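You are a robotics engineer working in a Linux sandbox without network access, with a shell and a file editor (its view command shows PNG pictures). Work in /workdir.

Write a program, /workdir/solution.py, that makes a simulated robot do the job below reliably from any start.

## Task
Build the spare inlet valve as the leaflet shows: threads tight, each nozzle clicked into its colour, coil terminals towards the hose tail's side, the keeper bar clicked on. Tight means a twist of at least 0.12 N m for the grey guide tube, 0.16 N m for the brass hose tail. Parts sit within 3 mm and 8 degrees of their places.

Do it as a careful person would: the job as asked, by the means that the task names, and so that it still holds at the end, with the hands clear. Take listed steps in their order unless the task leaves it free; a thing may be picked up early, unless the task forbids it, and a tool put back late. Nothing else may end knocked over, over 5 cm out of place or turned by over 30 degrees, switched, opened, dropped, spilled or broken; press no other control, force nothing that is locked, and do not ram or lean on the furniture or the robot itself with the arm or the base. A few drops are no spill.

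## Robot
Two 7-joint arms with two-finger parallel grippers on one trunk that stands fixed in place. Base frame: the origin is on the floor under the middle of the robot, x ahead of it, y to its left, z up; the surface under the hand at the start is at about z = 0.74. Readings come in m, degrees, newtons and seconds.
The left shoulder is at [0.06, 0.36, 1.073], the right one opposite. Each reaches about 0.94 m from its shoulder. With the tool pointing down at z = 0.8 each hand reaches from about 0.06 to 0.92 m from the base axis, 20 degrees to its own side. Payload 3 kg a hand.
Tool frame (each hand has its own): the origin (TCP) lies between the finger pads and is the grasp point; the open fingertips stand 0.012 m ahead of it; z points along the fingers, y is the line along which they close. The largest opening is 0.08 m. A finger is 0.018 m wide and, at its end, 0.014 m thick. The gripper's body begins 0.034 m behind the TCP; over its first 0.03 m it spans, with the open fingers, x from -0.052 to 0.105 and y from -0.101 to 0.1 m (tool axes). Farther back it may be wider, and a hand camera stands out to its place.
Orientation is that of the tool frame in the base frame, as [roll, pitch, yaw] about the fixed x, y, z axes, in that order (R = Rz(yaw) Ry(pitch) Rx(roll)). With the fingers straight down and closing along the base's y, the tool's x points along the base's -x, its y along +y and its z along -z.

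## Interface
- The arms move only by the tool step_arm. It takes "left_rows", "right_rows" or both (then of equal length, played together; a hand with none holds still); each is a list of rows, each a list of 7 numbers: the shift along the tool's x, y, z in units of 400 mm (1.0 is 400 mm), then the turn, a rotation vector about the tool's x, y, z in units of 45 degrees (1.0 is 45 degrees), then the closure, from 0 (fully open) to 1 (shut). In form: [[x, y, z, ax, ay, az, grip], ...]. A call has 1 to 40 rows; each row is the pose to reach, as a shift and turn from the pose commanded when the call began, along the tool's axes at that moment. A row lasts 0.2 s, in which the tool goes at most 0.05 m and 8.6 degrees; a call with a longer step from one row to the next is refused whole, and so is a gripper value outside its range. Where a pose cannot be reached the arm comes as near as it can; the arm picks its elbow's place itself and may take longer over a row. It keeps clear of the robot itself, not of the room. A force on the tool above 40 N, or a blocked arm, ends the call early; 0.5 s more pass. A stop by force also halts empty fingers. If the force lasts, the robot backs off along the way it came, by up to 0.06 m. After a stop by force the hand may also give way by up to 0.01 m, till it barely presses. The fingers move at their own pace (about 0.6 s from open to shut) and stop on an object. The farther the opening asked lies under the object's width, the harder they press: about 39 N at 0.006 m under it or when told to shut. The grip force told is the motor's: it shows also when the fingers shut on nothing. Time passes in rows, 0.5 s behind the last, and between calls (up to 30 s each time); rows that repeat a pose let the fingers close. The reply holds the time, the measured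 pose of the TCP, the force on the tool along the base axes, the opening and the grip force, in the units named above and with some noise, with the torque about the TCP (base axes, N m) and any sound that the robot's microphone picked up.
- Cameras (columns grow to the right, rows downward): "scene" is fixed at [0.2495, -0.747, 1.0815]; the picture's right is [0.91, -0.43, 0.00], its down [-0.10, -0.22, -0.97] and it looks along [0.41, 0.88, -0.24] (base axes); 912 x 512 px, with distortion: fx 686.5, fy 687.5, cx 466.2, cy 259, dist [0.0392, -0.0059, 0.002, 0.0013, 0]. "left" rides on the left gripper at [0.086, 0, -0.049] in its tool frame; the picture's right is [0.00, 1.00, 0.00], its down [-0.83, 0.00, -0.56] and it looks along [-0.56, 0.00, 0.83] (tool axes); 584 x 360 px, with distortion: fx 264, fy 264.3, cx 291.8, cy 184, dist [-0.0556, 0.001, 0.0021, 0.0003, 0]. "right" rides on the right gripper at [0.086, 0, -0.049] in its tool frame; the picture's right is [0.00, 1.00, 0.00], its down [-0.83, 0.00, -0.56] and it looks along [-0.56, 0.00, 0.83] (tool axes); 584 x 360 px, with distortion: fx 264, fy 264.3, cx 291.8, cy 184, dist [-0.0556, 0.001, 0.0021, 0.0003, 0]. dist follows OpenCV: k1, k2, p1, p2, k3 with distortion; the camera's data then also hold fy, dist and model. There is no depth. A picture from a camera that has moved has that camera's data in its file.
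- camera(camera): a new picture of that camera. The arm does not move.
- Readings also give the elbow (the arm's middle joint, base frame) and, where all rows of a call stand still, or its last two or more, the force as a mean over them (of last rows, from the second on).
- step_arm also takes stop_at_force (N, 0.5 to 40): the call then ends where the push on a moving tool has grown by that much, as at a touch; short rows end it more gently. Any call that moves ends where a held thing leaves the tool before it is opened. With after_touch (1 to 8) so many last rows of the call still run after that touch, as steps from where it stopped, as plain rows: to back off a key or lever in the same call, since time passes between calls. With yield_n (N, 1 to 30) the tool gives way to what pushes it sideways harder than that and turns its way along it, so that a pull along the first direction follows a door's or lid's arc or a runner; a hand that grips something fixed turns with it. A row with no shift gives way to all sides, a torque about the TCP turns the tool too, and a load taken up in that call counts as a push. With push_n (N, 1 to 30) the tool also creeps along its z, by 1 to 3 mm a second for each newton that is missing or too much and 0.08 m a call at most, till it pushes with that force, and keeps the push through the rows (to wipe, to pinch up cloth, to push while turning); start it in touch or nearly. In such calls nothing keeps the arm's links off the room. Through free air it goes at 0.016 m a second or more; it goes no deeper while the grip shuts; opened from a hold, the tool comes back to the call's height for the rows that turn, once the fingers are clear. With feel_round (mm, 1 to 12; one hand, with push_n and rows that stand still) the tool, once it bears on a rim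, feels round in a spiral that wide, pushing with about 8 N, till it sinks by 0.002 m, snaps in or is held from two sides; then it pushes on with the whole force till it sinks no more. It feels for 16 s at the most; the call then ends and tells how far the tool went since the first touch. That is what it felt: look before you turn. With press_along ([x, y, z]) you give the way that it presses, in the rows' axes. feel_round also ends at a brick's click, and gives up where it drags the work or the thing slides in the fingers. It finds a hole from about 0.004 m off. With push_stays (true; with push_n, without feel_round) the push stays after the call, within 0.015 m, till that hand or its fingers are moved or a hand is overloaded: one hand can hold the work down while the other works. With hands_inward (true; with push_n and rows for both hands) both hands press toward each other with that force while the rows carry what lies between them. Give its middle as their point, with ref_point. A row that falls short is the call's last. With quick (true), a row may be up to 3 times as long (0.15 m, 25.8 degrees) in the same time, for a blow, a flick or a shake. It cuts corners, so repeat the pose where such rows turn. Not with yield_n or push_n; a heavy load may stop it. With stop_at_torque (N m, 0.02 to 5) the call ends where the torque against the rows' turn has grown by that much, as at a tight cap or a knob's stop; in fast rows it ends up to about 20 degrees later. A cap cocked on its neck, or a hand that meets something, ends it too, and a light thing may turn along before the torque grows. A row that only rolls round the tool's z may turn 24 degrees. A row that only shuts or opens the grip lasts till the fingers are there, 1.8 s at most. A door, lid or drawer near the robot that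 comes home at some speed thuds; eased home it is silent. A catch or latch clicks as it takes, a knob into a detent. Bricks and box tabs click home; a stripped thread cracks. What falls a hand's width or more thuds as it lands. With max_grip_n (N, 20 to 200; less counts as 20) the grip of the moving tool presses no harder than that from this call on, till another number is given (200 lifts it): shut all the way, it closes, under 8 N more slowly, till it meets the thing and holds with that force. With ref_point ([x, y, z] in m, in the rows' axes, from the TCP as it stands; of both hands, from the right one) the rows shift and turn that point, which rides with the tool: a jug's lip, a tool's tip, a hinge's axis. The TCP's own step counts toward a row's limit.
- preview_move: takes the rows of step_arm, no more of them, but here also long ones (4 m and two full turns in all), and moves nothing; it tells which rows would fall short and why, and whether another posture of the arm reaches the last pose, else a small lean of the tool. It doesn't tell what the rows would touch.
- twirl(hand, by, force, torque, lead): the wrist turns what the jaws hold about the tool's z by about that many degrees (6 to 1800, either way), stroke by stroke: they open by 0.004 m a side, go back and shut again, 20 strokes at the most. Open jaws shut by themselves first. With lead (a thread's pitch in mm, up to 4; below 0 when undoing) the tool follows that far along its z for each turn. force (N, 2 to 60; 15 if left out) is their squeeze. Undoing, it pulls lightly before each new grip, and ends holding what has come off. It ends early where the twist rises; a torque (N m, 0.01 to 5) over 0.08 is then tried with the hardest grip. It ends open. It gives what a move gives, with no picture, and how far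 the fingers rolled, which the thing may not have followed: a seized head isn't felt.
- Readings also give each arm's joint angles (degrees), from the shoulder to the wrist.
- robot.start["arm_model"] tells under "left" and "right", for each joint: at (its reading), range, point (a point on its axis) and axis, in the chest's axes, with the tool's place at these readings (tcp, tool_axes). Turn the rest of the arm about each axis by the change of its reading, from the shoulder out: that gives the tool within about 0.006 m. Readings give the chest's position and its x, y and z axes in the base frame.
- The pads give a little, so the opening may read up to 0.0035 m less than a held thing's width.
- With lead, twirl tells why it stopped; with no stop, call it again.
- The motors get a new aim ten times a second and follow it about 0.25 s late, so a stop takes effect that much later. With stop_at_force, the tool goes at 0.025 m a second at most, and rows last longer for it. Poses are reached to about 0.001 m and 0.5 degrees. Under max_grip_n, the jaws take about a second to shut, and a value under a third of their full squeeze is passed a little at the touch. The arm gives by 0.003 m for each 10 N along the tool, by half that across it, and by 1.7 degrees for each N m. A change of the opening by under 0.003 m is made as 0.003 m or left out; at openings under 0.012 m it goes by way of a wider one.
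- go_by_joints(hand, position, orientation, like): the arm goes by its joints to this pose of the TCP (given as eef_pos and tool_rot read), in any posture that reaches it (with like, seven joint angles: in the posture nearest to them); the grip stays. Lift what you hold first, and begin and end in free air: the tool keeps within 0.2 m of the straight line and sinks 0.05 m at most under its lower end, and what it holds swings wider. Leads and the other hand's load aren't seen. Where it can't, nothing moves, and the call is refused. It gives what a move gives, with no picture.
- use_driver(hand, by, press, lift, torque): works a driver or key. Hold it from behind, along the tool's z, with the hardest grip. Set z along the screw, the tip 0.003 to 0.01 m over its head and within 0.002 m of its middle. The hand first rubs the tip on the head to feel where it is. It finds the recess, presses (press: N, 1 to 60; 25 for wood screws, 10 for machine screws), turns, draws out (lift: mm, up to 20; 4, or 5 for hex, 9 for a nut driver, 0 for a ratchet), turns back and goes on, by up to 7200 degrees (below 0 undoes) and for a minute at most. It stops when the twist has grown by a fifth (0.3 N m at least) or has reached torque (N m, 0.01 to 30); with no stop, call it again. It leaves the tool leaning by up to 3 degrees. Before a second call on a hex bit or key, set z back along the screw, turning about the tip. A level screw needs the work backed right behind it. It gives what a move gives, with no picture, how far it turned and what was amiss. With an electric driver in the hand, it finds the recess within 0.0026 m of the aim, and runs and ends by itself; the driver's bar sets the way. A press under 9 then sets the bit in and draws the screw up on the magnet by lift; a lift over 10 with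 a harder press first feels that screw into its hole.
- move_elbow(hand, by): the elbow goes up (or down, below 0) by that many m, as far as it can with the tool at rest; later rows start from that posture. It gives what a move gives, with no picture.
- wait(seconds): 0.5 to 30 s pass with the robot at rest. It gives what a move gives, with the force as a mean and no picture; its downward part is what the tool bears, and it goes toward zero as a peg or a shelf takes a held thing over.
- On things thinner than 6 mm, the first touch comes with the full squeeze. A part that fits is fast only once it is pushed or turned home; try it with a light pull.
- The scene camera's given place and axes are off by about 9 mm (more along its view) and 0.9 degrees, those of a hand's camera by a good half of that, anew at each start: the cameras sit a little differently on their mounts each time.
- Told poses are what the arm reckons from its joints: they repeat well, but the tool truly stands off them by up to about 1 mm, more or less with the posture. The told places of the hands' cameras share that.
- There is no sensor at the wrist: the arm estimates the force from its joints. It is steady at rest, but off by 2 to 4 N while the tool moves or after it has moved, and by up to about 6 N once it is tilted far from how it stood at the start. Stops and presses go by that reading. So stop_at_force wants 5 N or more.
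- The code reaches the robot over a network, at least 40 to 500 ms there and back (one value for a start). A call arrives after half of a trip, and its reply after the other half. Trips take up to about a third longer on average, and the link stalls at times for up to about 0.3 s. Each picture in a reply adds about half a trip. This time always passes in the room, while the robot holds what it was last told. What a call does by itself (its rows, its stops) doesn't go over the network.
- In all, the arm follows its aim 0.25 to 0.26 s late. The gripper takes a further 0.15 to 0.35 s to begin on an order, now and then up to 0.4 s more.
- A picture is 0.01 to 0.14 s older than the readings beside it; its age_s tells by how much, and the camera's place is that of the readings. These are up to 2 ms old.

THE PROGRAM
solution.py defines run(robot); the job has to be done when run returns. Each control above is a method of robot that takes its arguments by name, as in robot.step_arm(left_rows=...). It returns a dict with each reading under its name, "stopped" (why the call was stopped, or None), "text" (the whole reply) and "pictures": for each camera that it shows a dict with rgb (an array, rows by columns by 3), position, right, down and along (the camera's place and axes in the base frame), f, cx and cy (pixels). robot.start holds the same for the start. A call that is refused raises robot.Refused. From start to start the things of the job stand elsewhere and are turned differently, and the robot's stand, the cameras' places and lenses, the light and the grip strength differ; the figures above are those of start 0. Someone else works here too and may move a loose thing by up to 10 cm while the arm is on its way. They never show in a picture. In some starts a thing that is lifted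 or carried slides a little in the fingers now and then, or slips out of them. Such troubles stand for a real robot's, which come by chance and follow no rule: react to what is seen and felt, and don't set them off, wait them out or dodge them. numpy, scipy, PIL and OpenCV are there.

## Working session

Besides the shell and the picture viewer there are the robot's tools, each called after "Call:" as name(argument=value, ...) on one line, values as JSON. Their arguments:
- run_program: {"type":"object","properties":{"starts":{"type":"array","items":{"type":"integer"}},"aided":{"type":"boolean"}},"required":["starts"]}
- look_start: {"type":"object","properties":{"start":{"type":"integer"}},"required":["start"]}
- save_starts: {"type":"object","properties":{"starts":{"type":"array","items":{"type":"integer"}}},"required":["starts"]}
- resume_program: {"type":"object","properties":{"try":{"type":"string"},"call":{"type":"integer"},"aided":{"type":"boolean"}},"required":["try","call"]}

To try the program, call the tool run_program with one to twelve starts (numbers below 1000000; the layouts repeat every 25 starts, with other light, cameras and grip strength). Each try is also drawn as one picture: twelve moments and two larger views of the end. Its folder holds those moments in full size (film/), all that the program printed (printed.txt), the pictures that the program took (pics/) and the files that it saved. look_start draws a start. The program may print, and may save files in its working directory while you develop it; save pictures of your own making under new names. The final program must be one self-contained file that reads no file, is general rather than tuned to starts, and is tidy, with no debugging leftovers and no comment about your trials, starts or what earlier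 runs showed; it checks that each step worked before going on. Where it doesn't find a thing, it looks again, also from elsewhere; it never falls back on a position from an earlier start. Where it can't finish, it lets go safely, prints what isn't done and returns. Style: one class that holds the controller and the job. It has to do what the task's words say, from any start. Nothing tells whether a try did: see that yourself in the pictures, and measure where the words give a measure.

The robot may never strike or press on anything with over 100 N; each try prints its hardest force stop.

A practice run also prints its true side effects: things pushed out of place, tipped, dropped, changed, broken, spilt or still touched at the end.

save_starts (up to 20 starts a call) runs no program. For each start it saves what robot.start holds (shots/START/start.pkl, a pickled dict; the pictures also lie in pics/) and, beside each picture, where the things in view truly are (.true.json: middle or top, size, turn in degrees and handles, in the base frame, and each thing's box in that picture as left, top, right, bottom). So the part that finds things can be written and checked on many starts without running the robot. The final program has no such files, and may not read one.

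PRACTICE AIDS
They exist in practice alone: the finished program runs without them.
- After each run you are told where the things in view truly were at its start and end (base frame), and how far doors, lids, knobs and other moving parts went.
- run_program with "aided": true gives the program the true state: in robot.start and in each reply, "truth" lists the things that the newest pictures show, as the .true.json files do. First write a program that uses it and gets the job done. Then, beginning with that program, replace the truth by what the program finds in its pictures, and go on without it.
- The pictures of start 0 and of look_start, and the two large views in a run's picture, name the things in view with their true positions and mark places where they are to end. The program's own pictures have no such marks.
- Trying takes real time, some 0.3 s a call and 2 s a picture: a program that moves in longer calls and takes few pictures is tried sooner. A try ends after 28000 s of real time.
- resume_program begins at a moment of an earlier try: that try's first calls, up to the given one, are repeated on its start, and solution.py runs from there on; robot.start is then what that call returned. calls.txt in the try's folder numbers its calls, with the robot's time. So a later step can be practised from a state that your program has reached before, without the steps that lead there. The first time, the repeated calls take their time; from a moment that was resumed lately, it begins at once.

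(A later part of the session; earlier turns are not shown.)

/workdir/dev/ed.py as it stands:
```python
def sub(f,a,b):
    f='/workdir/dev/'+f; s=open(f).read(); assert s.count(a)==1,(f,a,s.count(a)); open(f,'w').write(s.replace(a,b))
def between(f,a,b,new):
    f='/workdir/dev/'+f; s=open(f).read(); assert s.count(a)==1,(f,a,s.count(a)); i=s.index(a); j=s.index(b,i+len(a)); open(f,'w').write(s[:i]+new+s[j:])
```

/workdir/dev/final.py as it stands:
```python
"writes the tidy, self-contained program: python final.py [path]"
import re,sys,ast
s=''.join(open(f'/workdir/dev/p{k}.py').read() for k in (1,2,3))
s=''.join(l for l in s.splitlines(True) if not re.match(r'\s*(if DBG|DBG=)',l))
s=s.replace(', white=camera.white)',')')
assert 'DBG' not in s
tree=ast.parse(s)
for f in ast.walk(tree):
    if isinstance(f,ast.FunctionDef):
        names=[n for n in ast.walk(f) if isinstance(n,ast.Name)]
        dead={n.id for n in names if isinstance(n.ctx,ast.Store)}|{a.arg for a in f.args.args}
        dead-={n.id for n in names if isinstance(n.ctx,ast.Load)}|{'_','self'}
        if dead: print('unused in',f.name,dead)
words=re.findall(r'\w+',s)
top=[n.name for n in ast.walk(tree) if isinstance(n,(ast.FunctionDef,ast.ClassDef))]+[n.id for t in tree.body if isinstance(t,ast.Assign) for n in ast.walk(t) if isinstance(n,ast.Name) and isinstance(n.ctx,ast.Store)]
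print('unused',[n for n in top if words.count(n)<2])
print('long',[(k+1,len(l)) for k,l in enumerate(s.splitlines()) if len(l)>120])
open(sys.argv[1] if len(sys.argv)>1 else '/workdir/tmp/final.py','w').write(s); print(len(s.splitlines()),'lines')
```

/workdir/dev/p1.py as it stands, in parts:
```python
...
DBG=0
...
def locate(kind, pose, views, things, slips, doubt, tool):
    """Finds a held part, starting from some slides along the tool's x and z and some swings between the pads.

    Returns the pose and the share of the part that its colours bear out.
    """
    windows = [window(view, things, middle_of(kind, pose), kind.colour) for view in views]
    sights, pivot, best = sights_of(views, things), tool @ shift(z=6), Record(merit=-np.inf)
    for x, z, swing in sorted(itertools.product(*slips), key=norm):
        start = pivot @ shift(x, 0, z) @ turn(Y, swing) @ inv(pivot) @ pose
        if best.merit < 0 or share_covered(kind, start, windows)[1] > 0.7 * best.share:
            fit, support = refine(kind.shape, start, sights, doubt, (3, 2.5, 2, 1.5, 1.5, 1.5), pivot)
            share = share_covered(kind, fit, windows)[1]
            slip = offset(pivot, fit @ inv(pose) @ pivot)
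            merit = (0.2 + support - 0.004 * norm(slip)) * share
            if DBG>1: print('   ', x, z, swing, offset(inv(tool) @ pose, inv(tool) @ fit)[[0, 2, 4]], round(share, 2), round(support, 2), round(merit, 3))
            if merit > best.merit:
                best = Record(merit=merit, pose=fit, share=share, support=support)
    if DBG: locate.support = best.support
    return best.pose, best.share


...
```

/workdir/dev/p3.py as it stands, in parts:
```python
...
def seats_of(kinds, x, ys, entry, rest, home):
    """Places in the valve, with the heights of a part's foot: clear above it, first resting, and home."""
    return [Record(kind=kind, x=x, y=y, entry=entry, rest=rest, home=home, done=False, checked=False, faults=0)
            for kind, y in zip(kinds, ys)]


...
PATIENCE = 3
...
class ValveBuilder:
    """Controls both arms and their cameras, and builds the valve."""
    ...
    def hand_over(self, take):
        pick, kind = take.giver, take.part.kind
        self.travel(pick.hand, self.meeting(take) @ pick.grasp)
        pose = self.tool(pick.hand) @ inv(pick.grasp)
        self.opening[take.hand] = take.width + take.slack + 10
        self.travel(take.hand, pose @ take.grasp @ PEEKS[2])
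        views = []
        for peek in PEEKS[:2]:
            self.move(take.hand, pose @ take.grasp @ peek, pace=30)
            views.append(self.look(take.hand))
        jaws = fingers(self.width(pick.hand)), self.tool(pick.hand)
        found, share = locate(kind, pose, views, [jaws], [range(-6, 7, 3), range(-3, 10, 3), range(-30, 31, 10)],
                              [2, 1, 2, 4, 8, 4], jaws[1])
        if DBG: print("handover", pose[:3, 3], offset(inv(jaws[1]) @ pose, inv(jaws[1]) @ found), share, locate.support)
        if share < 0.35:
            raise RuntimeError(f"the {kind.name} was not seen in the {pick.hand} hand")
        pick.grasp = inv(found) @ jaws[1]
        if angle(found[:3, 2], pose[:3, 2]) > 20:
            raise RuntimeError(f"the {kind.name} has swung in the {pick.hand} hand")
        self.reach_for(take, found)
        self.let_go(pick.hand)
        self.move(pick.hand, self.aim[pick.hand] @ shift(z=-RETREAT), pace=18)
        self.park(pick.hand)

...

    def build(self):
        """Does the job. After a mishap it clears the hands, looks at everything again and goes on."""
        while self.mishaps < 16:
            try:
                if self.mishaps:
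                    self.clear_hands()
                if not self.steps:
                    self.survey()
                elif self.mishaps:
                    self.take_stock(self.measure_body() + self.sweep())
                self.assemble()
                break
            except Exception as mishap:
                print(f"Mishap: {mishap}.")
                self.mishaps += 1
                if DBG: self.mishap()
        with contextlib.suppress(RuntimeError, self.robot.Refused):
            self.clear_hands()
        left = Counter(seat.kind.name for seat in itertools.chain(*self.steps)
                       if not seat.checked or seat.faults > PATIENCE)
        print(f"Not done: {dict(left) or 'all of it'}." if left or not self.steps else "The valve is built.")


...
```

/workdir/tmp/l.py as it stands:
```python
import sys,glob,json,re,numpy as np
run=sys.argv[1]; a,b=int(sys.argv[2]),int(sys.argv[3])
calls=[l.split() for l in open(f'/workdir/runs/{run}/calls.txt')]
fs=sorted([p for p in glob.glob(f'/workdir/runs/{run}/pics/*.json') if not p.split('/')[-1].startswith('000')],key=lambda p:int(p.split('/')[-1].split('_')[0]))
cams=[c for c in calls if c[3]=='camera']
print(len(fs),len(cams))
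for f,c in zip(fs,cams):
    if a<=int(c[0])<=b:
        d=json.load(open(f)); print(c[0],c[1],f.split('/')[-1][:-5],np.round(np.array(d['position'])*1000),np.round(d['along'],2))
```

View /workdir/tmp/a.png

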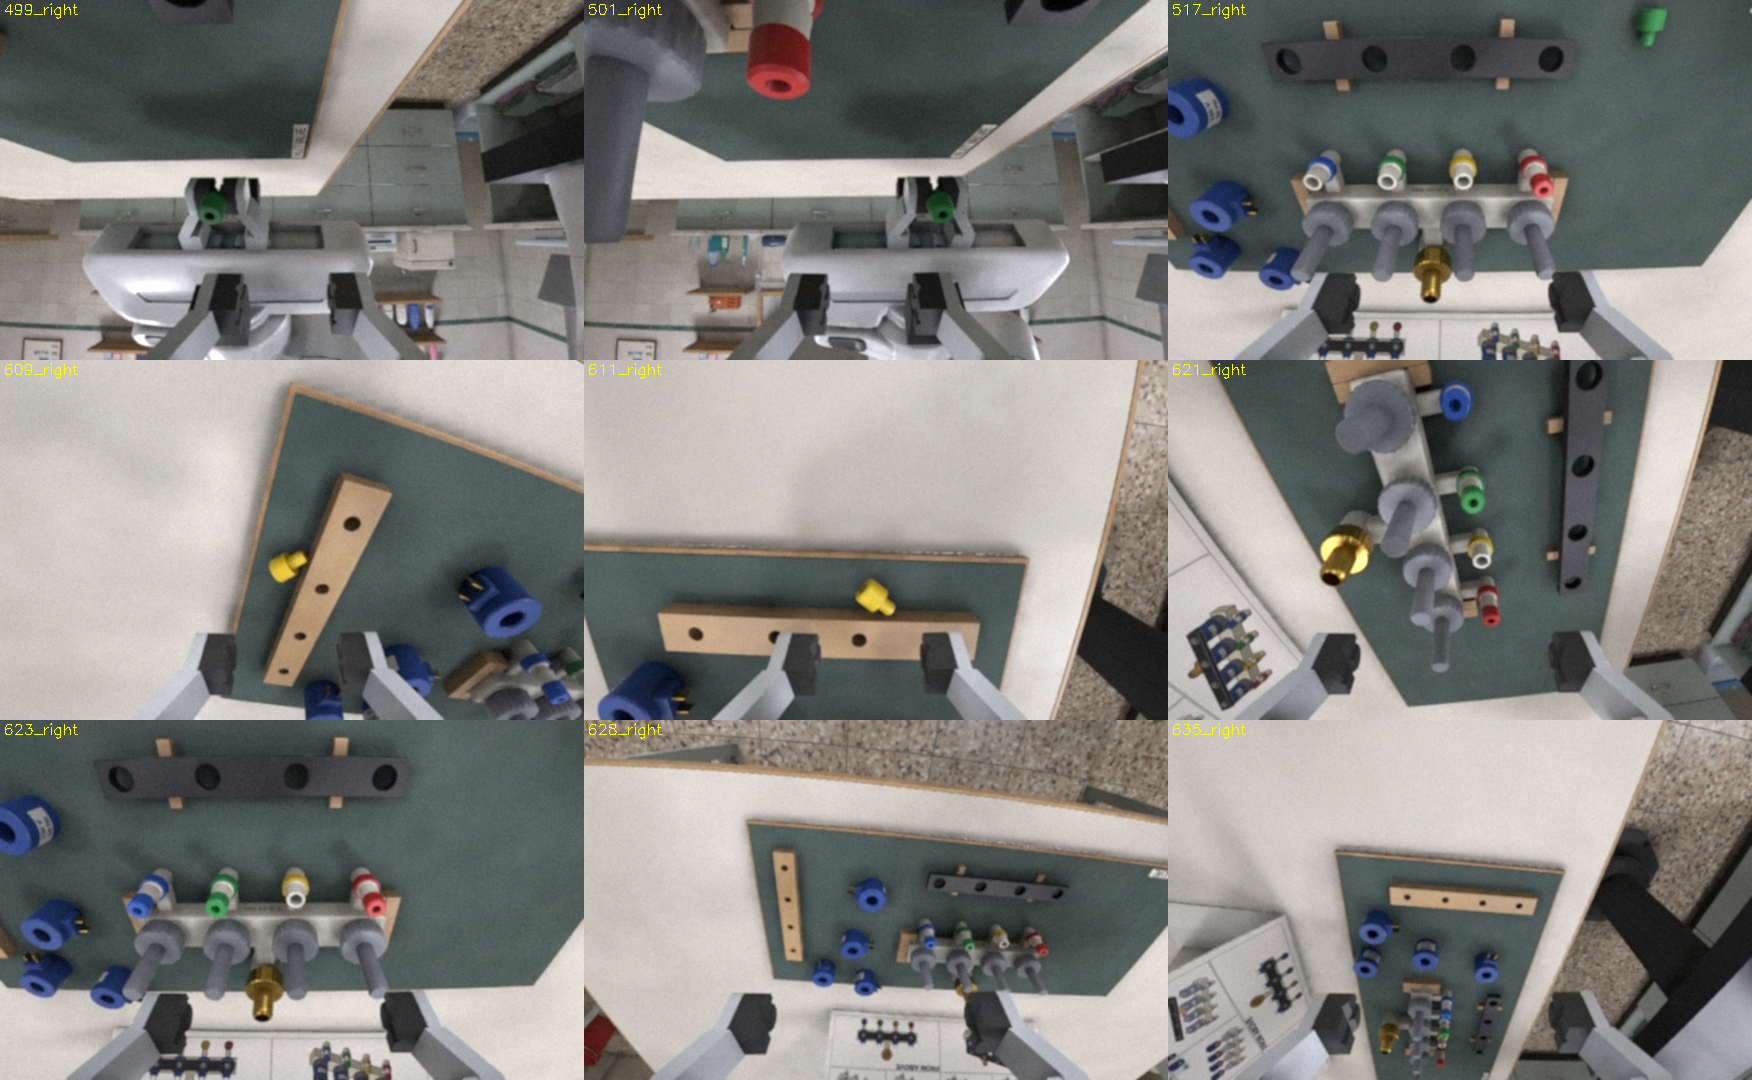

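```bash
cd /workdir; cp solution.py dev/final_v3.py; cat > solution.py <<'E'
def run(robot):
    print(robot.start["text"][:900])
    for k in range(3):
        robot.camera(camera="scene")
    print(robot.wait(seconds=1)["text"][-200:])
E
sed -n '/^def risk/,$p' dev/p2.py; grep -n "TABLE_EDGE =" dev/p1.py; grep -n "NOZZLES = " -A5 dev/p1.py
```

```text
def risk(board, points):
    """How bad a fall from each point would be: worse from higher up and near the table's edge."""
    x, _, z = carry(inv(board), points).T
    return np.maximum(z + 11, 0) * (1 + 3 * np.exp((TABLE_EDGE - x) / 60))


def course(hand, start, goal, heights, skin, board, hug):
    """Poses over the heights from above the start to above the goal, on the lowest of some bowed ways."""
    straight = np.array([start] + glide(hand, start, goal, 4, 2))
    shares = np.linspace(0, np.pi, len(straight))[:, None]
    aside, best = np.cross(Z, goal[:3, 3] - start[:3, 3]), (np.inf, straight)
    for bow, wave in itertools.product((0, 0.12, -0.12, 0.25, -0.25, 0.4, -0.4), (0, 0.12, -0.12) if hug else [0]):
        poses = straight.copy()
        poses[:, :3, 3] += (bow * np.sin(shares) + wave * np.sin(2 * shares)) * aside
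        way = np.r_[0, np.cumsum(np.maximum(norm(np.diff(poses[:, :2, 3], axis=0), axis=1), 2))]
        rise = lifts(heights, poses, skin)
        rise[[0, -1]] = np.maximum(rise[[0, -1]], 0)
        levels = poses[:, 2, 3] + (rise if hug else np.maximum(rise, 0))
        poses[:, 2, 3] = (levels - np.maximum(abs(way - way[:, None]) - 4, 0)).max(1)
        cost = way[-1] * ((risk(board, poses[:, :3, 3]) + 2 * np.minimum(strain(hand, poses), 200)).mean() + 10)
        best = min(best, (cost, poses), key=lambda option: option[0])
    return list(best[1])
108:TABLE_EDGE = -212
153:NOZZLES = [kind_of(name + " nozzle", colour, 12,
154-                   [cylinder(3.7, (0, 8.5), colour), cylinder(7.1, (8.5, 19.2), colour),
155-                    cylinder(6.4, (19.2, 20), colour, bore=2.7, floor=9)],
156-                   top=20, foot=(-3, -5))
157-           for name, colour in (("red", RED), ("yellow", YELLOW), ("green", GREEN), ("blue", BLUE))]
158-COIL = kind_of("coil", BLUE, 14.5,
```

Call:
resume_program(try="033_start112", call=563)

```text
start 112: the program ran to its end; ended at 1359 s after 4 calls; force stops 0; side effects: valve jet1 on the floor; picture: runs/034_start112/film.png
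truly, at the start (base frame, m): diaphragm plunger middle [0.533, 0.042, 0.754], turned -60.0 degrees; blue solenoid coil middle [0.617, -0.205, 0.766], turned 169.0 degrees; diaphragm plunger middle [0.743, 0.26, 0.764], turned -134.0 degrees; blue solenoid coil middle [0.703, -0.21, 0.766], turned -1.0 degrees; diaphragm plunger middle [0.845, 0.18, 0.747], turned -96.0 degrees; blue solenoid coil middle [0.761, -0.259, 0.766], turned 92.0 degrees; diaphragm plunger middle [0.733, 0.146, 0.764], turned 43.0 degrees; blue solenoid coil middle [0.788, -0.189, 0.766], turned -34.0 degrees; orange inlet strainer middle [0.7, 0.306, 0.749], turned 179.0 degrees; grey guide tube middle [0.545, 0.147, 0.758], turned -111.0 degrees; red flow nozzle middle [0.732, -0.357, 0.75], turned 47.0 degrees; grey guide tube middle [0.646, 0.27, 0.759], turned 70.0 degrees; yellow flow nozzle middle [0.629, -0.327, 0.758], turned -129.0 degrees; grey guide tube middle [0.708, 0.195, 0.779], turned -90.0 degrees; green flow nozzle middle [0.556, -0.31, 0.758], turned -44.0 degrees; grey guide tube middle [0.856, 0.228, 0.753], turned -16.0 degrees
truly, at the end (base frame, m): diaphragm plunger middle [0.707, -0.065, 0.792], turned -59.0 degrees; blue solenoid coil middle [0.617, -0.204, 0.766], turned 169.0 degrees; diaphragm plunger middle [0.708, 0.038, 0.792], turned -106.0 degrees; blue solenoid coil middle [0.703, -0.21, 0.766], turned -1.0 degrees; diaphragm plunger middle [0.707, -0.117, 0.792], turned 129.0 degrees; blue solenoid coil middle [0.761, -0.259, 0.766], turned 92.0 degrees; diaphragm plunger middle [0.708, -0.014, 0.792], turned 28.0 degrees; blue solenoid coil middle [0.788, -0.188, 0.766], turned -34.0 degrees; orange inlet strainer middle [0.76, -0.039, 0.787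], turned -14.0 degrees; grey guide tube middle [0.708, -0.066, 0.803], turned 104.0 degrees; red flow nozzle middle [0.668, 0.038, 0.786], turned -32.0 degrees; grey guide tube middle [0.708, -0.014, 0.803], turned 52.0 degrees; grey guide tube middle [0.708, 0.038, 0.803], turned -90.0 degrees; green flow nozzle middle [0.668, -0.066, 0.787], turned 105.0 degrees; grey guide tube middle [0.708, -0.118, 0.803], turned -8.0 degrees; blue flow nozzle middle [0.668, -0.118, 0.786], turned 53.0 degrees
t: 1356.3
left_eef_pos: [0.4784, 0.4696, 0.9591]
left_tool_rot: [-179.8, -0.1, -179.9]
left_contact_force: [0.9, -1.1, 0.5]
left_torque: [0.08, 0.13, -0.12]
left_gripper_width: 0.0206
left_finger_force: 0.0
left_joint angles: [9.3, -10.6, -24.4, 148.0, -6.2, 42.0, -10.1]
left_elbow: [0.0809, 0.391, 1.3971]
right_eef_pos: [0.6154, -0.1786, 0.8078]
right_tool_rot: [-179.9, 0.3, 114.4]
right_contact_force: [-2.5, 1.0, -0.7]
right_torque: [0.01, -0.44, 0.05]
right_gripper_width: 0.0
right_finger_force: 31.1
right_joint angles: [30.0, 31.0, -11.5, 119.0, 10.8, 31.1, 76.5]
right_elbow: [0.2688, -0.2581, 1.3021]
right joints allow a turn about the tool's z of: [70.0, -330.0]
chest position: [0.0001, 0.0, 1.0731]
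chest axes: [[1.0, -0.0001, 0.0], [0.0001, 1.0, 0.0], [0.0, 0.0, 1.0]]
stopped in row 18 (right hand): the held thing left the tool; the commanded pose is now the measured one
_joint angles: [30.0, 31.0, -11.4, 119.0, 10.9, 31.0, 76.5]
right_elbow: [0.2688, -0.2581, 1.3021]
chest position: [0.0001, 0.0, 1.0731]
chest axes: [[1.0, 0.0, 0.0], [0.0, 1.0, 0.0], [0.0, 0.0, 1.0]]
```

```bash
cd /workdir/dev; python - <<'E'
from ed import *
sub('p3.py','''        left = Counter(seat.kind.name for seat in itertools.chain(*self.steps)
                       if not seat.checked or seat.faults > PATIENCE)
        print(f"Not done: {dict(left) or 'all of it'}." if left or not self.steps else "The valve is built.")
''','''        self.report()
''')
sub('p3.py','''    def build(self):
''','''    def report(self):
        """Prints that the valve is built, or else which parts are not fitted and which are not checked."""
        seats = list(itertools.chain(*self.steps))
        undone = [seat.kind.name for seat in seats if not seat.done or seat.faults > PATIENCE]
        unchecked = [seat.kind.name for seat in seats if seat.done and not seat.checked]
        if undone or not seats:
            print(f"Not done: {', '.join(undone) or 'all of it'}.")
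        if unchecked:
            print(f"Fitted but not checked: {', '.join(unchecked)}.")
        if seats and not undone and not unchecked:
            print("The valve is built.")

    def build(self):
''')
sub('p1.py','''best = Record(merit=merit, pose=fit, share=share, support=support)
    if DBG: locate.support = best.support
''','''best = Record(merit=merit, pose=fit, share=share)
''')
sub('p3.py',', share, locate.support)',', share)')
E
cd ..; for k in 1 2 3; do cp dev/p$k.py dev/p$k.035; done; python dev/final.py /workdir/solution.py; cp solution.py dev/final_v4.py; diff dev/final_v3.py solution.py
python - <<'E'
import importlib.util
spec=importlib.util.spec_from_file_location('s','/workdir/solution.py'); S=importlib.util.module_from_spec(spec); spec.loader.exec_module(S)
b=S.ValveBuilder.__new__(S.ValveBuilder); b.steps=[]; b.report()
b.steps=[S.seats_of(S.NOZZLES,0,S.ROW,1,1,1),S.seats_of([S.BAR],0,[0],1,1,1)]
for k in (0,2,3): b.steps[0][k].done=True
b.report()
for q in b.steps:
    for s in q: s.done=s.checked=True
b.report()
E
rm -rf __pycache__
```

```text
unused ['__init__']
long []
1831 lines
592c592
<                 best = Record(merit=merit, pose=fit, share=share, support=support)
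---
>                 best = Record(merit=merit, pose=fit, share=share)
1797a1798,1809
>     def report(self):
>         """Prints that the valve is built, or else which parts are not fitted and which are not checked."""
>         seats = list(itertools.chain(*self.steps))
>         undone = [seat.kind.name for seat in seats if not seat.done or seat.faults > PATIENCE]
>         unchecked = [seat.kind.name for seat in seats if seat.done and not seat.checked]
>         if undone or not seats:
>             print(f"Not done: {', '.join(undone) or 'all of it'}.")
>         if unchecked:
>             print(f"Fitted but not checked: {', '.join(unchecked)}.")
>         if seats and not undone and not unchecked:
>             print("The valve is built.")
> 
1815,1817c1827
<         left = Counter(seat.kind.name for seat in itertools.chain(*self.steps)
<                        if not seat.checked or seat.faults > PATIENCE)
<         print(f"Not done: {dict(left) or 'all of it'}." if left or not self.steps else "The valve is built.")
---
>         self.report()
Not done: all of it.
Not done: yellow nozzle, keeper bar.
Fitted but not checked: red nozzle, green nozzle, blue nozzle.
The valve is built.
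```

Call:
run_program(starts=[118,119,120,121,122,123,124,125,126,127])

```text
start 118: the program ran to its end; ended at 1642 s after 675 calls; force stops 0; side effects: none; picture: runs/035_start118/film.png
truly, at the start (base frame, m): diaphragm plunger middle [0.558, 0.249, 0.764], turned 8.0 degrees; blue solenoid coil middle [0.583, -0.082, 0.766], turned -19.0 degrees; diaphragm plunger middle [0.518, 0.098, 0.747], turned 74.0 degrees; blue solenoid coil middle [0.796, -0.129, 0.766], turned 94.0 degrees; diaphragm plunger middle [0.846, 0.31, 0.747], turned -102.0 degrees; blue solenoid coil middle [0.842, 0.111, 0.754], turned -89.0 degrees; diaphragm plunger middle [0.811, 0.177, 0.764], turned -105.0 degrees; blue solenoid coil middle [0.637, -0.094, 0.766], turned -3.0 degrees; orange inlet strainer middle [0.773, 0.307, 0.765], turned 63.0 degrees; grey guide tube middle [0.556, 0.31, 0.764], turned 157.0 degrees; red flow nozzle middle [0.715, -0.215, 0.747], turned -34.0 degrees; grey guide tube middle [0.639, 0.377, 0.764], turned 118.0 degrees; yellow flow nozzle middle [0.668, -0.243, 0.747], turned -71.0 degrees; grey guide tube middle [0.708, 0.345, 0.779], turned -90.0 degrees; green flow nozzle middle [0.708, -0.243, 0.747], turned -15.0 degrees; grey guide tube middle [0.852, 0.386, 0.753], turned -25.0 degrees
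truly, at the end (base frame, m): blue solenoid coil middle [0.715, 0.136, 0.805], turned -89.0 degrees; blue solenoid coil middle [0.715, 0.084, 0.805], turned -91.0 degrees; blue solenoid coil middle [0.715, 0.032, 0.805], turned -90.0 degrees; blue solenoid coil middle [0.714, 0.188, 0.805], turned -89.0 degrees; grey guide tube middle [0.708, 0.136, 0.803], turned 17.0 degrees; red flow nozzle middle [0.668, 0.188, 0.786], turned -89.0 degrees; grey guide tube middle [0.708, 0.084, 0.803], turned 19.0 degrees; yellow flow nozzle middle [0.668, 0.136, 0.786], turned -17.0 degrees; grey guide tube middle [0.708, 0.188, 0.803], turned -150.0 degrees; green flow nozzle middle [0.668, 0.084, 0.787], turned -15.0 degrees; grey guide tube middle [0.708, 0.032, 0.803], turned -157.0 degrees; blue flow nozzle middle [0.668, 0.032, 0.786], turned 17.0 degrees; brass hose tail middle [0.76, 0.11, 0.794], turned 73.0 degrees; black keeper bar middle [0.708, 0.11, 0.825], turned -90.0 degrees
Mishap: the green nozzle is not where it was.
The valve is built.

start 119: the program ran to its end; ended at 1782 s after 726 calls; force stops 0; side effects: none; picture: runs/035_start119/film.png
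truly, at the start (base frame, m): diaphragm plunger middle [0.455, 0.109, 0.764], turned -75.0 degrees; blue solenoid coil middle [0.43, -0.115, 0.761], turned -11.0 degrees; diaphragm plunger middle [0.705, -0.085, 0.764], turned -165.0 degrees; blue solenoid coil middle [0.55, -0.205, 0.766], turned -90.0 degrees; diaphragm plunger middle [0.574, 0.28, 0.754], turned -76.0 degrees; blue solenoid coil middle [0.687, -0.288, 0.766], turned -84.0 degrees; diaphragm plunger middle [0.749, 0.023, 0.747], turned -67.0 degrees; blue solenoid coil middle [0.687, -0.224, 0.766], turned -8.0 degrees; orange inlet strainer middle [0.413, 0.183, 0.749], turned -90.0 degrees; grey guide tube middle [0.526, 0.17, 0.764], turned -64.0 degrees; red flow nozzle middle [0.639, -0.338, 0.758], turned 113.0 degrees; grey guide tube middle [0.662, 0.337, 0.753], turned 12.0 degrees; yellow flow nozzle middle [0.504, -0.394, 0.747], turned -54.0 degrees; grey guide tube middle [0.608, 0.195, 0.779], turned -90.0 degrees; green flow nozzle middle [0.453, -0.373, 0.747], turned -172.0 degrees; grey guide tube middle [0.731, 0.255, 0.753], turned -4.0 degrees
truly, at the end (base frame, m): blue solenoid coil middle [0.615, -0.118, 0.805], turned -89.0 degrees; blue solenoid coil middle [0.615, -0.066, 0.805], turned -90.0 degrees; grey guide tube middle [0.608, -0.066, 0.803], turned 60.0 degrees; red flow nozzle middle [0.568, 0.038, 0.786], turned -30.0 degrees; grey guide tube middle [0.608, -0.014, 0.803], turned -42.0 degrees; yellow flow nozzle middle [0.568, -0.014, 0.787], turned 1.0 degrees; grey guide tube middle [0.608, 0.038, 0.803], turned -90.0 degrees; green flow nozzle middle [0.568, -0.066, 0.787], turned 0.0 degrees; grey guide tube middle [0.608, -0.118, 0.803], turned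 156.0 degrees; blue flow nozzle middle [0.568, -0.118, 0.787], turned 13.0 degrees; brass hose tail middle [0.66, -0.041, 0.794], turned -142.0 degrees; black keeper bar middle [0.608, -0.04, 0.825], turned -90.0 degrees
Mishap: the plunger slipped in the left hand.
Mishap: the plunger slipped in the right hand.
Mishap: the plunger did not go into its seat.
The valve is built.

start 120: the program ran to its end; ended at 1566 s after 658 calls; force stops 0; side effects: none; picture: runs/035_start120/film.png
truly, at the start (base frame, m): diaphragm plunger middle [0.604, 0.064, 0.764], turned 121.0 degrees; blue solenoid coil middle [0.865, -0.11, 0.766], turned -98.0 degrees; diaphragm plunger middle [0.86, 0.188, 0.764], turned -42.0 degrees; blue solenoid coil middle [0.7, -0.155, 0.766], turned -90.0 degrees; diaphragm plunger middle [0.567, -0.087, 0.747], turned -95.0 degrees; blue solenoid coil middle [0.752, -0.22, 0.766], turned 163.0 degrees; diaphragm plunger middle [0.662, 0.196, 0.764], turned -149.0 degrees; blue solenoid coil middle [0.853, -0.216, 0.766], turned 4.0 degrees; orange inlet strainer middle [0.808, 0.166, 0.765], turned 166.0 degrees; grey guide tube middle [0.605, 0.168, 0.764], turned 145.0 degrees; red flow nozzle middle [0.633, -0.318, 0.75], turned -67.0 degrees; grey guide tube middle [0.698, 0.245, 0.779], turned -90.0 degrees; yellow flow nozzle middle [0.695, -0.294, 0.758], turned 7.0 degrees; grey guide tube middle [0.758, 0.245, 0.779], turned -90.0 degrees; green flow nozzle middle [0.796, -0.327, 0.747], turned 147.0 degrees; grey guide tube middle [0.846, 0.319, 0.758], turned -68.0 degrees
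truly, at the end (base frame, m): blue solenoid coil middle [0.765, 0.036, 0.805], turned -89.0 degrees; blue solenoid coil middle [0.765, 0.088, 0.805], turned -89.0 degrees; blue solenoid coil middle [0.765, -0.016, 0.805], turned -90.0 degrees; blue solenoid coil middle [0.765, -0.068, 0.805], turned -89.0 degrees; grey guide tube middle [0.758, -0.016, 0.803], turned -14.0 degrees; red flow nozzle middle [0.718, 0.088, 0.787], turned -33.0 degrees; grey guide tube middle [0.758, 0.036, 0.803], turned -119.0 degrees; yellow flow nozzle middle [0.718, 0.036, 0.786], turned 14.0 degrees; grey guide tube middle [0.758, 0.088, 0.803], turned -75.0 degrees; green flow nozzle middle [0.718, -0.016, 0.787], turned -14.0 degrees; grey guide tube middle [0.758, -0.068, 0.803], turned 15.0 degrees; blue flow nozzle middle [0.718, -0.068, 0.786], turned 0.0 degrees; brass hose tail middle [0.81, 0.01, 0.794], turned -149.0 degrees; black keeper bar middle [0.758, 0.01, 0.825], turned -90.0 degrees
Mishap: the coil is not where it was.
The valve is built.

start 121: the program ran to its end; ended at 1549 s after 698 calls; force stops 0; side effects: none; picture: runs/035_start121/film.png
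truly, at the start (base frame, m): diaphragm plunger middle [0.837, 0.236, 0.747], turned -134.0 degrees; blue solenoid coil middle [0.529, 0.058, 0.762], turned -121.0 degrees; diaphragm plunger middle [0.837, 0.131, 0.747], turned 132.0 degrees; blue solenoid coil middle [0.578, -0.142, 0.766], turned -150.0 degrees; diaphragm plunger middle [0.788, -0.106, 0.764], turned 106.0 degrees; blue solenoid coil middle [0.596, 0.19, 0.766], turned -103.0 degrees; diaphragm plunger middle [0.533, 0.142, 0.754], turned -74.0 degrees; blue solenoid coil middle [0.726, -0.108, 0.766], turned 111.0 degrees; orange inlet strainer middle [0.679, 0.231, 0.765], turned -107.0 degrees; grey guide tube middle [0.52, 0.323, 0.753], turned 178.0 degrees; red flow nozzle middle [0.784, -0.212, 0.758], turned 77.0 degrees; grey guide tube middle [0.648, 0.295, 0.779], turned -90.0 degrees; yellow flow nozzle middle [0.602, -0.273, 0.747], turned 97.0 degrees; grey guide tube middle [0.708, 0.295, 0.779], turned -90.0 degrees; green flow nozzle middle [0.543, -0.225, 0.758], turned 140.0 degrees; grey guide tube middle [0.85, 0.36, 0.753], turned 52.0 degrees
truly, at the end (base frame, m): blue solenoid coil middle [0.714, 0.034, 0.805], turned -90.0 degrees; blue solenoid coil middle [0.714, 0.086, 0.805], turned -90.0 degrees; blue solenoid coil middle [0.714, -0.018, 0.805], turned -90.0 degrees; grey guide tube middle [0.708, 0.034, 0.803], turned -134.0 degrees; red flow nozzle middle [0.668, 0.138, 0.786], turned -28.0 degrees; grey guide tube middle [0.708, 0.086, 0.803], turned -120.0 degrees; yellow flow nozzle middle [0.668, 0.086, 0.786], turned 12.0 degrees; grey guide tube middle [0.708, 0.138, 0.803], turned -90.0 degrees; green flow nozzle middle [0.668, 0.034, 0.786], turned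 -15.0 degrees; grey guide tube middle [0.708, -0.018, 0.803], turned 165.0 degrees; blue flow nozzle middle [0.668, -0.018, 0.787], turned 176.0 degrees; brass hose tail middle [0.76, 0.06, 0.794], turned -143.0 degrees; black keeper bar middle [0.708, 0.06, 0.825], turned -90.0 degrees
Mishap: the blue nozzle did not go into its seat.
The valve is built.

start 122: the program ran to its end; ended at 1419 s after 599 calls; force stops 0; side effects: none; picture: runs/035_start122/film.png
truly, at the start (base frame, m): diaphragm plunger middle [0.808, 0.144, 0.764], turned -85.0 degrees; blue solenoid coil middle [0.604, -0.196, 0.766], turned 167.0 degrees; diaphragm plunger middle [0.585, 0.087, 0.764], turned 20.0 degrees; blue solenoid coil middle [0.569, -0.261, 0.766], turned 4.0 degrees; diaphragm plunger middle [0.544, -0.043, 0.764], turned 104.0 degrees; blue solenoid coil middle [0.714, -0.224, 0.766], turned 60.0 degrees; diaphragm plunger middle [0.694, 0.184, 0.764], turned 96.0 degrees; blue solenoid coil middle [0.848, -0.253, 0.754], turned -117.0 degrees; orange inlet strainer middle [0.805, -0.01, 0.765], turned -31.0 degrees; grey guide tube middle [0.754, 0.183, 0.764], turned 37.0 degrees; red flow nozzle middle [0.781, -0.381, 0.747], turned 114.0 degrees; grey guide tube middle [0.648, 0.195, 0.779], turned -90.0 degrees; yellow flow nozzle middle [0.563, -0.329, 0.758], turned 38.0 degrees; grey guide tube middle [0.675, 0.251, 0.763], turned -159.0 degrees; green flow nozzle middle [0.653, -0.375, 0.75], turned -102.0 degrees; grey guide tube middle [0.712, 0.377, 0.753], turned -48.0 degrees
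truly, at the end (base frame, m): blue solenoid coil middle [0.716, 0.038, 0.805], turned -91.0 degrees; blue solenoid coil middle [0.715, -0.066, 0.805], turned -89.0 degrees; blue solenoid coil middle [0.715, -0.013, 0.805], turned -87.0 degrees; blue solenoid coil middle [0.716, -0.118, 0.805], turned -90.0 degrees; grey guide tube middle [0.708, -0.066, 0.803], turned 43.0 degrees; red flow nozzle middle [0.669, 0.038, 0.787], turned -16.0 degrees; grey guide tube middle [0.708, 0.038, 0.803], turned -90.0 degrees; yellow flow nozzle middle [0.669, -0.014, 0.787], turned 14.0 degrees; grey guide tube middle [0.708, -0.014, 0.803], turned 53.0 degrees; green flow nozzle middle [0.668, -0.066, 0.786], turned 40.0 degrees; grey guide tube middle [0.708, -0.118, 0.803], turned 32.0 degrees; blue flow nozzle middle [0.668, -0.118, 0.786], turned 27.0 degrees; brass hose tail middle [0.76, -0.04, 0.794], turned -159.0 degrees; black keeper bar middle [0.708, -0.04, 0.825], turned -90.0 degrees
The valve is built.

start 123: the program ran to its end; ended at 1788 s after 714 calls; force stops 0; side effects: none; picture: runs/035_start123/film.png
truly, at the start (base frame, m): diaphragm plunger middle [0.707, 0.221, 0.764], turned 33.0 degrees; blue solenoid coil middle [0.599, -0.155, 0.766], turned -98.0 degrees; diaphragm plunger middle [0.458, -0.068, 0.747], turned -109.0 degrees; blue solenoid coil middle [0.577, -0.078, 0.766], turned -159.0 degrees; diaphragm plunger middle [0.756, 0.17, 0.764], turned 75.0 degrees; blue solenoid coil middle [0.475, -0.195, 0.758], turned 98.0 degrees; diaphragm plunger middle [0.673, 0.279, 0.764], turned -50.0 degrees; blue solenoid coil middle [0.795, -0.006, 0.758], turned 93.0 degrees; orange inlet strainer middle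 [0.468, 0.119, 0.749], turned -85.0 degrees; grey guide tube middle [0.538, 0.295, 0.779], turned -90.0 degrees; red flow nozzle middle [0.677, -0.266, 0.747], turned 39.0 degrees; grey guide tube middle [0.598, 0.295, 0.779], turned -90.0 degrees; yellow flow nozzle middle [0.494, -0.273, 0.747], turned 118.0 degrees; grey guide tube middle [0.642, 0.352, 0.764], turned 11.0 degrees; green flow nozzle middle [0.571, -0.276, 0.747], turned -172.0 degrees; grey guide tube middle [0.785, 0.408, 0.753], turned -161.0 degrees
truly, at the end (base frame, m): blue solenoid coil middle [0.665, 0.139, 0.805], turned -90.0 degrees; blue solenoid coil middle [0.665, 0.087, 0.805], turned -89.0 degrees; blue solenoid coil middle [0.665, 0.035, 0.805], turned -90.0 degrees; blue solenoid coil middle [0.665, -0.017, 0.805], turned -90.0 degrees; grey guide tube middle [0.658, 0.086, 0.803], turned -120.0 degrees; red flow nozzle middle [0.618, 0.138, 0.786], turned -14.0 degrees; grey guide tube middle [0.658, 0.138, 0.803], turned -90.0 degrees; yellow flow nozzle middle [0.618, 0.087, 0.787], turned 15.0 degrees; grey guide tube middle [0.658, 0.034, 0.803], turned 24.0 degrees; green flow nozzle middle [0.618, 0.034, 0.786], turned -34.0 degrees; grey guide tube middle [0.658, -0.018, 0.803], turned 58.0 degrees; blue flow nozzle middle [0.618, -0.018, 0.786], turned 58.0 degrees; brass hose tail middle [0.71, 0.06, 0.794], turned 66.0 degrees; black keeper bar middle [0.658, 0.06, 0.825], turned -90.0 degrees
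Mishap: the coil slipped in the right hand.
The valve is built.

start 124: the program ran to its end; ended at 1610 s after 638 calls; force stops 0; side effects: none; picture: runs/035_start124/film.png
truly, at the start (base frame, m): diaphragm plunger middle [0.598, -0.069, 0.764], turned 130.0 degrees; blue solenoid coil middle [0.605, -0.2, 0.766], turned 63.0 degrees; diaphragm plunger middle [0.567, 0.026, 0.747], turned 94.0 degrees; blue solenoid coil middle [0.574, -0.236, 0.754], turned 49.0 degrees; diaphragm plunger middle [0.814, 0.087, 0.764], turned 111.0 degrees; blue solenoid coil middle [0.76, -0.205, 0.766], turned -90.0 degrees; diaphragm plunger middle [0.703, 0.115, 0.764], turned 92.0 degrees; blue solenoid coil middle [0.841, -0.194, 0.766], turned -117.0 degrees; orange inlet strainer middle [0.661, 0.084, 0.765], turned 165.0 degrees; grey guide tube middle [0.799, 0.197, 0.764], turned 117.0 degrees; red flow nozzle middle [0.606, -0.337, 0.758], turned 154.0 degrees; grey guide tube middle [0.698, 0.195, 0.779], turned -90.0 degrees; yellow flow nozzle middle [0.778, -0.379, 0.747], turned -79.0 degrees; grey guide tube middle [0.734, 0.256, 0.763], turned 67.0 degrees; green flow nozzle middle [0.853, -0.305, 0.758], turned 138.0 degrees; grey guide tube middle [0.849, 0.298, 0.753], turned -29.0 degrees
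truly, at the end (base frame, m): blue solenoid coil middle [0.765, 0.039, 0.805], turned -90.0 degrees; blue solenoid coil middle [0.764, -0.117, 0.805], turned -88.0 degrees; blue solenoid coil middle [0.765, -0.066, 0.805], turned -92.0 degrees; blue solenoid coil middle [0.765, -0.014, 0.805], turned -90.0 degrees; grey guide tube middle [0.758, -0.118, 0.803], turned 32.0 degrees; red flow nozzle middle [0.718, 0.038, 0.787], turned -28.0 degrees; grey guide tube middle [0.758, 0.038, 0.803], turned -90.0 degrees; yellow flow nozzle middle [0.718, -0.014, 0.787], turned -2.0 degrees; grey guide tube middle [0.758, -0.014, 0.803], turned 47.0 degrees; green flow nozzle middle [0.718, -0.066, 0.787], turned 18.0 degrees; grey guide tube middle [0.758, -0.066, 0.803], turned -17.0 degrees; blue flow nozzle middle [0.718, -0.118, 0.787], turned -17.0 degrees; brass hose tail middle [0.81, -0.04, 0.794], turned 119.0 degrees; black keeper bar middle [0.758, -0.04, 0.825], turned -90.0 degrees
The valve is built.

start 125: the program ran to its end; ended at 1355 s after 570 calls; force stops 0; side effects: none; picture: runs/035_start125/film.png
truly, at the start (base frame, m): diaphragm plunger middle [0.752, 0.242, 0.764], turned -166.0 degrees; blue solenoid coil middle [0.616, -0.088, 0.766], turned -57.0 degrees; diaphragm plunger middle [0.549, -0.042, 0.764], turned -128.0 degrees; blue solenoid coil middle [0.718, -0.173, 0.766], turned -147.0 degrees; diaphragm plunger middle [0.546, 0.156, 0.764], turned 65.0 degrees; blue solenoid coil middle [0.697, -0.078, 0.766], turned 119.0 degrees; diaphragm plunger middle [0.686, 0.223, 0.764], turned -28.0 degrees; blue solenoid coil middle [0.626, -0.166, 0.766], turned -147.0 degrees; orange inlet strainer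 middle [0.551, 0.108, 0.765], turned 102.0 degrees; grey guide tube middle [0.588, 0.295, 0.779], turned -90.0 degrees; red flow nozzle middle [0.518, -0.157, 0.747], turned 83.0 degrees; grey guide tube middle [0.648, 0.295, 0.779], turned -90.0 degrees; yellow flow nozzle middle [0.758, -0.276, 0.747], turned -159.0 degrees; grey guide tube middle [0.708, 0.295, 0.779], turned -90.0 degrees; green flow nozzle middle [0.827, -0.211, 0.747], turned -19.0 degrees; grey guide tube middle [0.831, 0.36, 0.753], turned 0.0 degrees
truly, at the end (base frame, m): blue solenoid coil middle [0.714, -0.018, 0.805], turned -91.0 degrees; blue solenoid coil middle [0.715, 0.034, 0.805], turned -91.0 degrees; blue solenoid coil middle [0.715, 0.086, 0.805], turned -95.0 degrees; blue solenoid coil middle [0.714, 0.138, 0.805], turned -89.0 degrees; grey guide tube middle [0.708, 0.034, 0.803], turned -120.0 degrees; grey guide tube middle [0.708, 0.138, 0.803], turned -149.0 degrees; green flow nozzle middle [0.668, 0.034, 0.787], turned 6.0 degrees; grey guide tube middle [0.708, -0.018, 0.803], turned -38.0 degrees; blue flow nozzle middle [0.668, -0.018, 0.787], turned 25.0 degrees; brass hose tail middle [0.76, 0.06, 0.794], turned -165.0 degrees; black keeper bar middle [0.708, 0.06, 0.825], turned -90.0 degrees
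The valve is built.

start 126: the program ran to its end; ended at 2866 s after 1021 calls; force stops 0; side effects: none; picture: runs/035_start126/film.png
truly, at the start (base frame, m): diaphragm plunger middle [0.567, -0.053, 0.747], turned 78.0 degrees; blue solenoid coil middle [0.593, -0.284, 0.766], turned 71.0 degrees; diaphragm plunger middle [0.681, 0.03, 0.764], turned -139.0 degrees; blue solenoid coil middle [0.718, -0.176, 0.766], turned -2.0 degrees; diaphragm plunger middle [0.859, 0.14, 0.764], turned -146.0 degrees; blue solenoid coil middle [0.859, -0.284, 0.766], turned -64.0 degrees; diaphragm plunger middle [0.559, 0.081, 0.747], turned -48.0 degrees; blue solenoid coil middle [0.775, -0.177, 0.766], turned 176.0 degrees; orange inlet strainer middle [0.628, 0.081, 0.765], turned 121.0 degrees; grey guide tube middle [0.575, 0.263, 0.757], turned -76.0 degrees; red flow nozzle middle [0.733, -0.399, 0.747], turned -123.0 degrees; grey guide tube middle [0.698, 0.195, 0.779], turned -90.0 degrees; yellow flow nozzle middle [0.583, -0.334, 0.747], turned 5.0 degrees; grey guide tube middle [0.785, 0.213, 0.764], turned 30.0 degrees; green flow nozzle middle [0.888, -0.309, 0.747], turned -77.0 degrees; grey guide tube middle [0.845, 0.28, 0.758], turned -112.0 degrees
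truly, at the end (base frame, m): blue solenoid coil middle [0.593, -0.284, 0.766], turned 71.0 degrees; blue solenoid coil middle [0.718, -0.176, 0.766], turned -2.0 degrees; blue solenoid coil middle [0.859, -0.284, 0.766], turned -64.0 degrees; blue solenoid coil middle [0.775, -0.177, 0.766], turned 176.0 degrees; grey guide tube middle [0.758, -0.014, 0.803], turned -166.0 degrees; red flow nozzle middle [0.718, 0.038, 0.787], turned 30.0 degrees; grey guide tube middle [0.758, 0.038, 0.803], turned -151.0 degrees; yellow flow nozzle middle [0.718, -0.014, 0.787], turned -12.0 degrees; grey guide tube middle [0.758, -0.118, 0.803], turned 2.0 degrees; green flow nozzle middle [0.875, -0.304, 0.747], turned -142.0 degrees; grey guide tube middle [0.758, -0.066, 0.803], turned 27.0 degrees; blue flow nozzle middle [0.718, -0.118, 0.787], turned 3.0 degrees; brass hose tail middle [0.81, -0.04, 0.794], turned -59.0 degrees; black keeper bar middle [0.643, -0.04, 0.763], turned -90.0 degrees
Mishap: the right hand missed the green nozzle.
Mishap: the green nozzle cannot be reached.
Mishap: the green nozzle cannot be reached.
Mishap: the green nozzle cannot be reached.
Mishap: the green nozzle cannot be reached.
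Mishap: the green nozzle cannot be reached.
Mishap: the green nozzle cannot be reached.
Mishap: the green nozzle cannot be reached.
Mishap: the green nozzle cannot be reached.
Mishap: the green nozzle cannot be reached.
Mishap: the green nozzle cannot be reached.
Mishap: the green nozzle cannot be reached.
Mishap: the green nozzle cannot be reached.
Mishap: the green nozzle cannot be reached.
Mishap: the green nozzle cannot be reached.
Mishap: the green nozzle cannot be reached.
Not done: green nozzle, coil, coil, coil, coil, keeper bar.
Fitted but not checked: red nozzle, yellow nozzle, blue nozzle.

start 127: the program ran to its end; ended at 1440 s after 619 calls; force stops 0; side effects: none; picture: runs/035_start127/film.png
truly, at the start (base frame, m): diaphragm plunger middle [0.789, -0.084, 0.747], turned 134.0 degrees; blue solenoid coil middle [0.505, -0.223, 0.766], turned -55.0 degrees; diaphragm plunger middle [0.494, 0.13, 0.764], turned 148.0 degrees; blue solenoid coil middle [0.602, -0.232, 0.766], turned 6.0 degrees; diaphragm plunger middle [0.507, -0.113, 0.764], turned -85.0 degrees; blue solenoid coil middle [0.686, -0.187, 0.766], turned -123.0 degrees; diaphragm plunger middle [0.683, 0.257, 0.764], turned 70.0 degrees; blue solenoid coil middle [0.462, -0.052, 0.754], turned 92.0 degrees; orange inlet strainer middle [0.498, 0.017, 0.765], turned -114.0 degrees; grey guide tube middle [0.763, 0.08, 0.757], turned 50.0 degrees; red flow nozzle middle [0.775, -0.302, 0.747], turned -6.0 degrees; grey guide tube middle [0.598, 0.195, 0.779], turned -90.0 degrees; yellow flow nozzle middle [0.634, -0.366, 0.747], turned -62.0 degrees; grey guide tube middle [0.658, 0.195, 0.779], turned -90.0 degrees; green flow nozzle middle [0.678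, -0.348, 0.758], turned 87.0 degrees; grey guide tube middle [0.806, 0.231, 0.753], turned 100.0 degrees
truly, at the end (base frame, m): blue solenoid coil middle [0.665, -0.066, 0.805], turned -91.0 degrees; blue solenoid coil middle [0.665, -0.118, 0.805], turned -91.0 degrees; grey guide tube middle [0.658, -0.118, 0.803], turned 44.0 degrees; red flow nozzle middle [0.618, 0.038, 0.786], turned -11.0 degrees; grey guide tube middle [0.658, 0.038, 0.803], turned -150.0 degrees; grey guide tube middle [0.658, -0.066, 0.803], turned -3.0 degrees; blue flow nozzle middle [0.618, -0.118, 0.787], turned 16.0 degrees; brass hose tail middle [0.71, -0.04, 0.794], turned -78.0 degrees; black keeper bar middle [0.658, -0.04, 0.825], turned -90.0 degrees
The valve is built.
```

```bash
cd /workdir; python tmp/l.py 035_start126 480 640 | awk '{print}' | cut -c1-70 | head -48
```

```text
321 321
481 1200.4 533_right [ 584. -423.  858.] [ 0.    0.56 -0.83]
483 1204.8 535_right [ 493. -360.  842.] [ 0.54  0.15 -0.83]
494 1241.7 546_left [656. 223. 870.] [-0.15 -0.54 -0.83]
496 1245.5 549_left [562. 212. 852.] [ 0.4  -0.4  -0.83]
503 1261.9 556_right [618.  -8. 831.] [ 0.    0.98 -0.17]
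505 1263.6 558_right [699.  -8. 832.] [-0.    0.99 -0.17]
530 1310.2 583_right [ 899. -386.  864.] [-0.06  0.5  -0.86]
532 1315.8 586_right [ 787. -309.  821.] [ 0.76  0.   -0.65]
541 1339.6 595_right [ 720. -126.  929.] [ 0.1   0.55 -0.83]
543 1343.4 597_right [630. -21. 929.] [ 0.56 -0.   -0.83]
545 1346.8 599_right [693.  53. 930.] [ 0.28 -0.49 -0.83]
547 1350.4 601_left [ 452.  235. 1040.] [ 0.56  0.03 -0.83]
548 1350.7 602_right [ 452. -235. 1039.] [ 0.56 -0.03 -0.83]
550 1353.0 604_left [ 652.  274. 1019.] [ 0.56  0.03 -0.83]
551 1353.3 605_right [ 652. -274. 1019.] [ 0.56 -0.03 -0.83]
553 1357.0 607_left [ 673.  505. 1019.] [ 0.03 -0.56 -0.83]
554 1357.2 608_right [ 674. -505. 1020.] [ 0.03  0.56 -0.83]
556 1359.9 610_left [674. 234. 999.] [ 0.03 -0.56 -0.83]
557 1360.2 611_right [ 674. -234. 1000.] [ 0.03  0.56 -0.83]
561 1403.9 616_right [ 719. -125.  929.] [ 0.1   0.55 -0.83]
563 1407.8 618_right [628. -20. 930.] [ 0.56  0.   -0.83]
565 1411.2 620_right [691.  54. 930.] [ 0.28 -0.48 -0.83]
567 1415.0 622_left [ 454.  214. 1039.] [ 0.56 -0.05 -0.83]
568 1415.2 623_right [ 453. -214. 1039.] [ 0.56  0.06 -0.83]
570 1417.6 625_left [ 653.  254. 1019.] [ 0.56 -0.05 -0.83]
571 1417.9 626_right [ 653. -254. 1019.] [ 0.56  0.06 -0.83]
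573 1421.6 628_left [ 688.  471. 1019.] [-0.05 -0.56 -0.82]
574 1421.9 629_right [ 686. -471. 1020.] [-0.05  0.56 -0.83]
576 1424.6 631_left [687. 201. 999.] [-0.06 -0.56 -0.83]
577 1424.9 632_right [ 688. -202.  999.] [-0.06  0.56 -0.83]
580 1462.7 635_left [685. 330. 969.] [ 0.57 -0.   -0.82]
582 1466.2 637_left [772. 150. 969.] [ 0.19  0.53 -0.83]
584 1469.0 640_left [566. 234. 969.] [ 0.36  0.43 -0.83]
586 1472.0 642_left [611.  71. 969.] [ 0.53  0.19 -0.83]
588 1474.9 644_left [440. 120. 969.] [ 0.53 -0.19 -0.83]
591 1482.9 647_right [ 685. -331.  969.] [ 0.56 -0.   -0.83]
593 1486.5 649_right [ 771. -150.  969.] [ 0.19 -0.53 -0.83]
595 1489.3 651_right [ 565. -236.  969.] [ 0.36 -0.43 -0.83]
597 1492.3 653_right [610. -71. 969.] [ 0.53 -0.2  -0.83]
599 1495.2 655_right [ 441. -120.  970.] [ 0.52  0.19 -0.83]
602 1534.4 658_right [ 719. -125.  930.] [ 0.1   0.55 -0.83]
604 1538.2 660_right [629. -20. 930.] [ 0.56 -0.   -0.83]
606 1541.6 662_right [691.  54. 929.] [ 0.28 -0.49 -0.83]
608 1545.0 664_left [ 439.  202. 1039.] [ 0.56  0.08 -0.83]
609 1545.2 665_right [ 438. -203. 1039.] [ 0.56 -0.08 -0.83]
611 1547.8 668_left [ 639.  243. 1019.] [ 0.56  0.08 -0.83]
612 1548.0 669_right [ 638. -243. 1019.] [ 0.56 -0.08 -0.83]
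```

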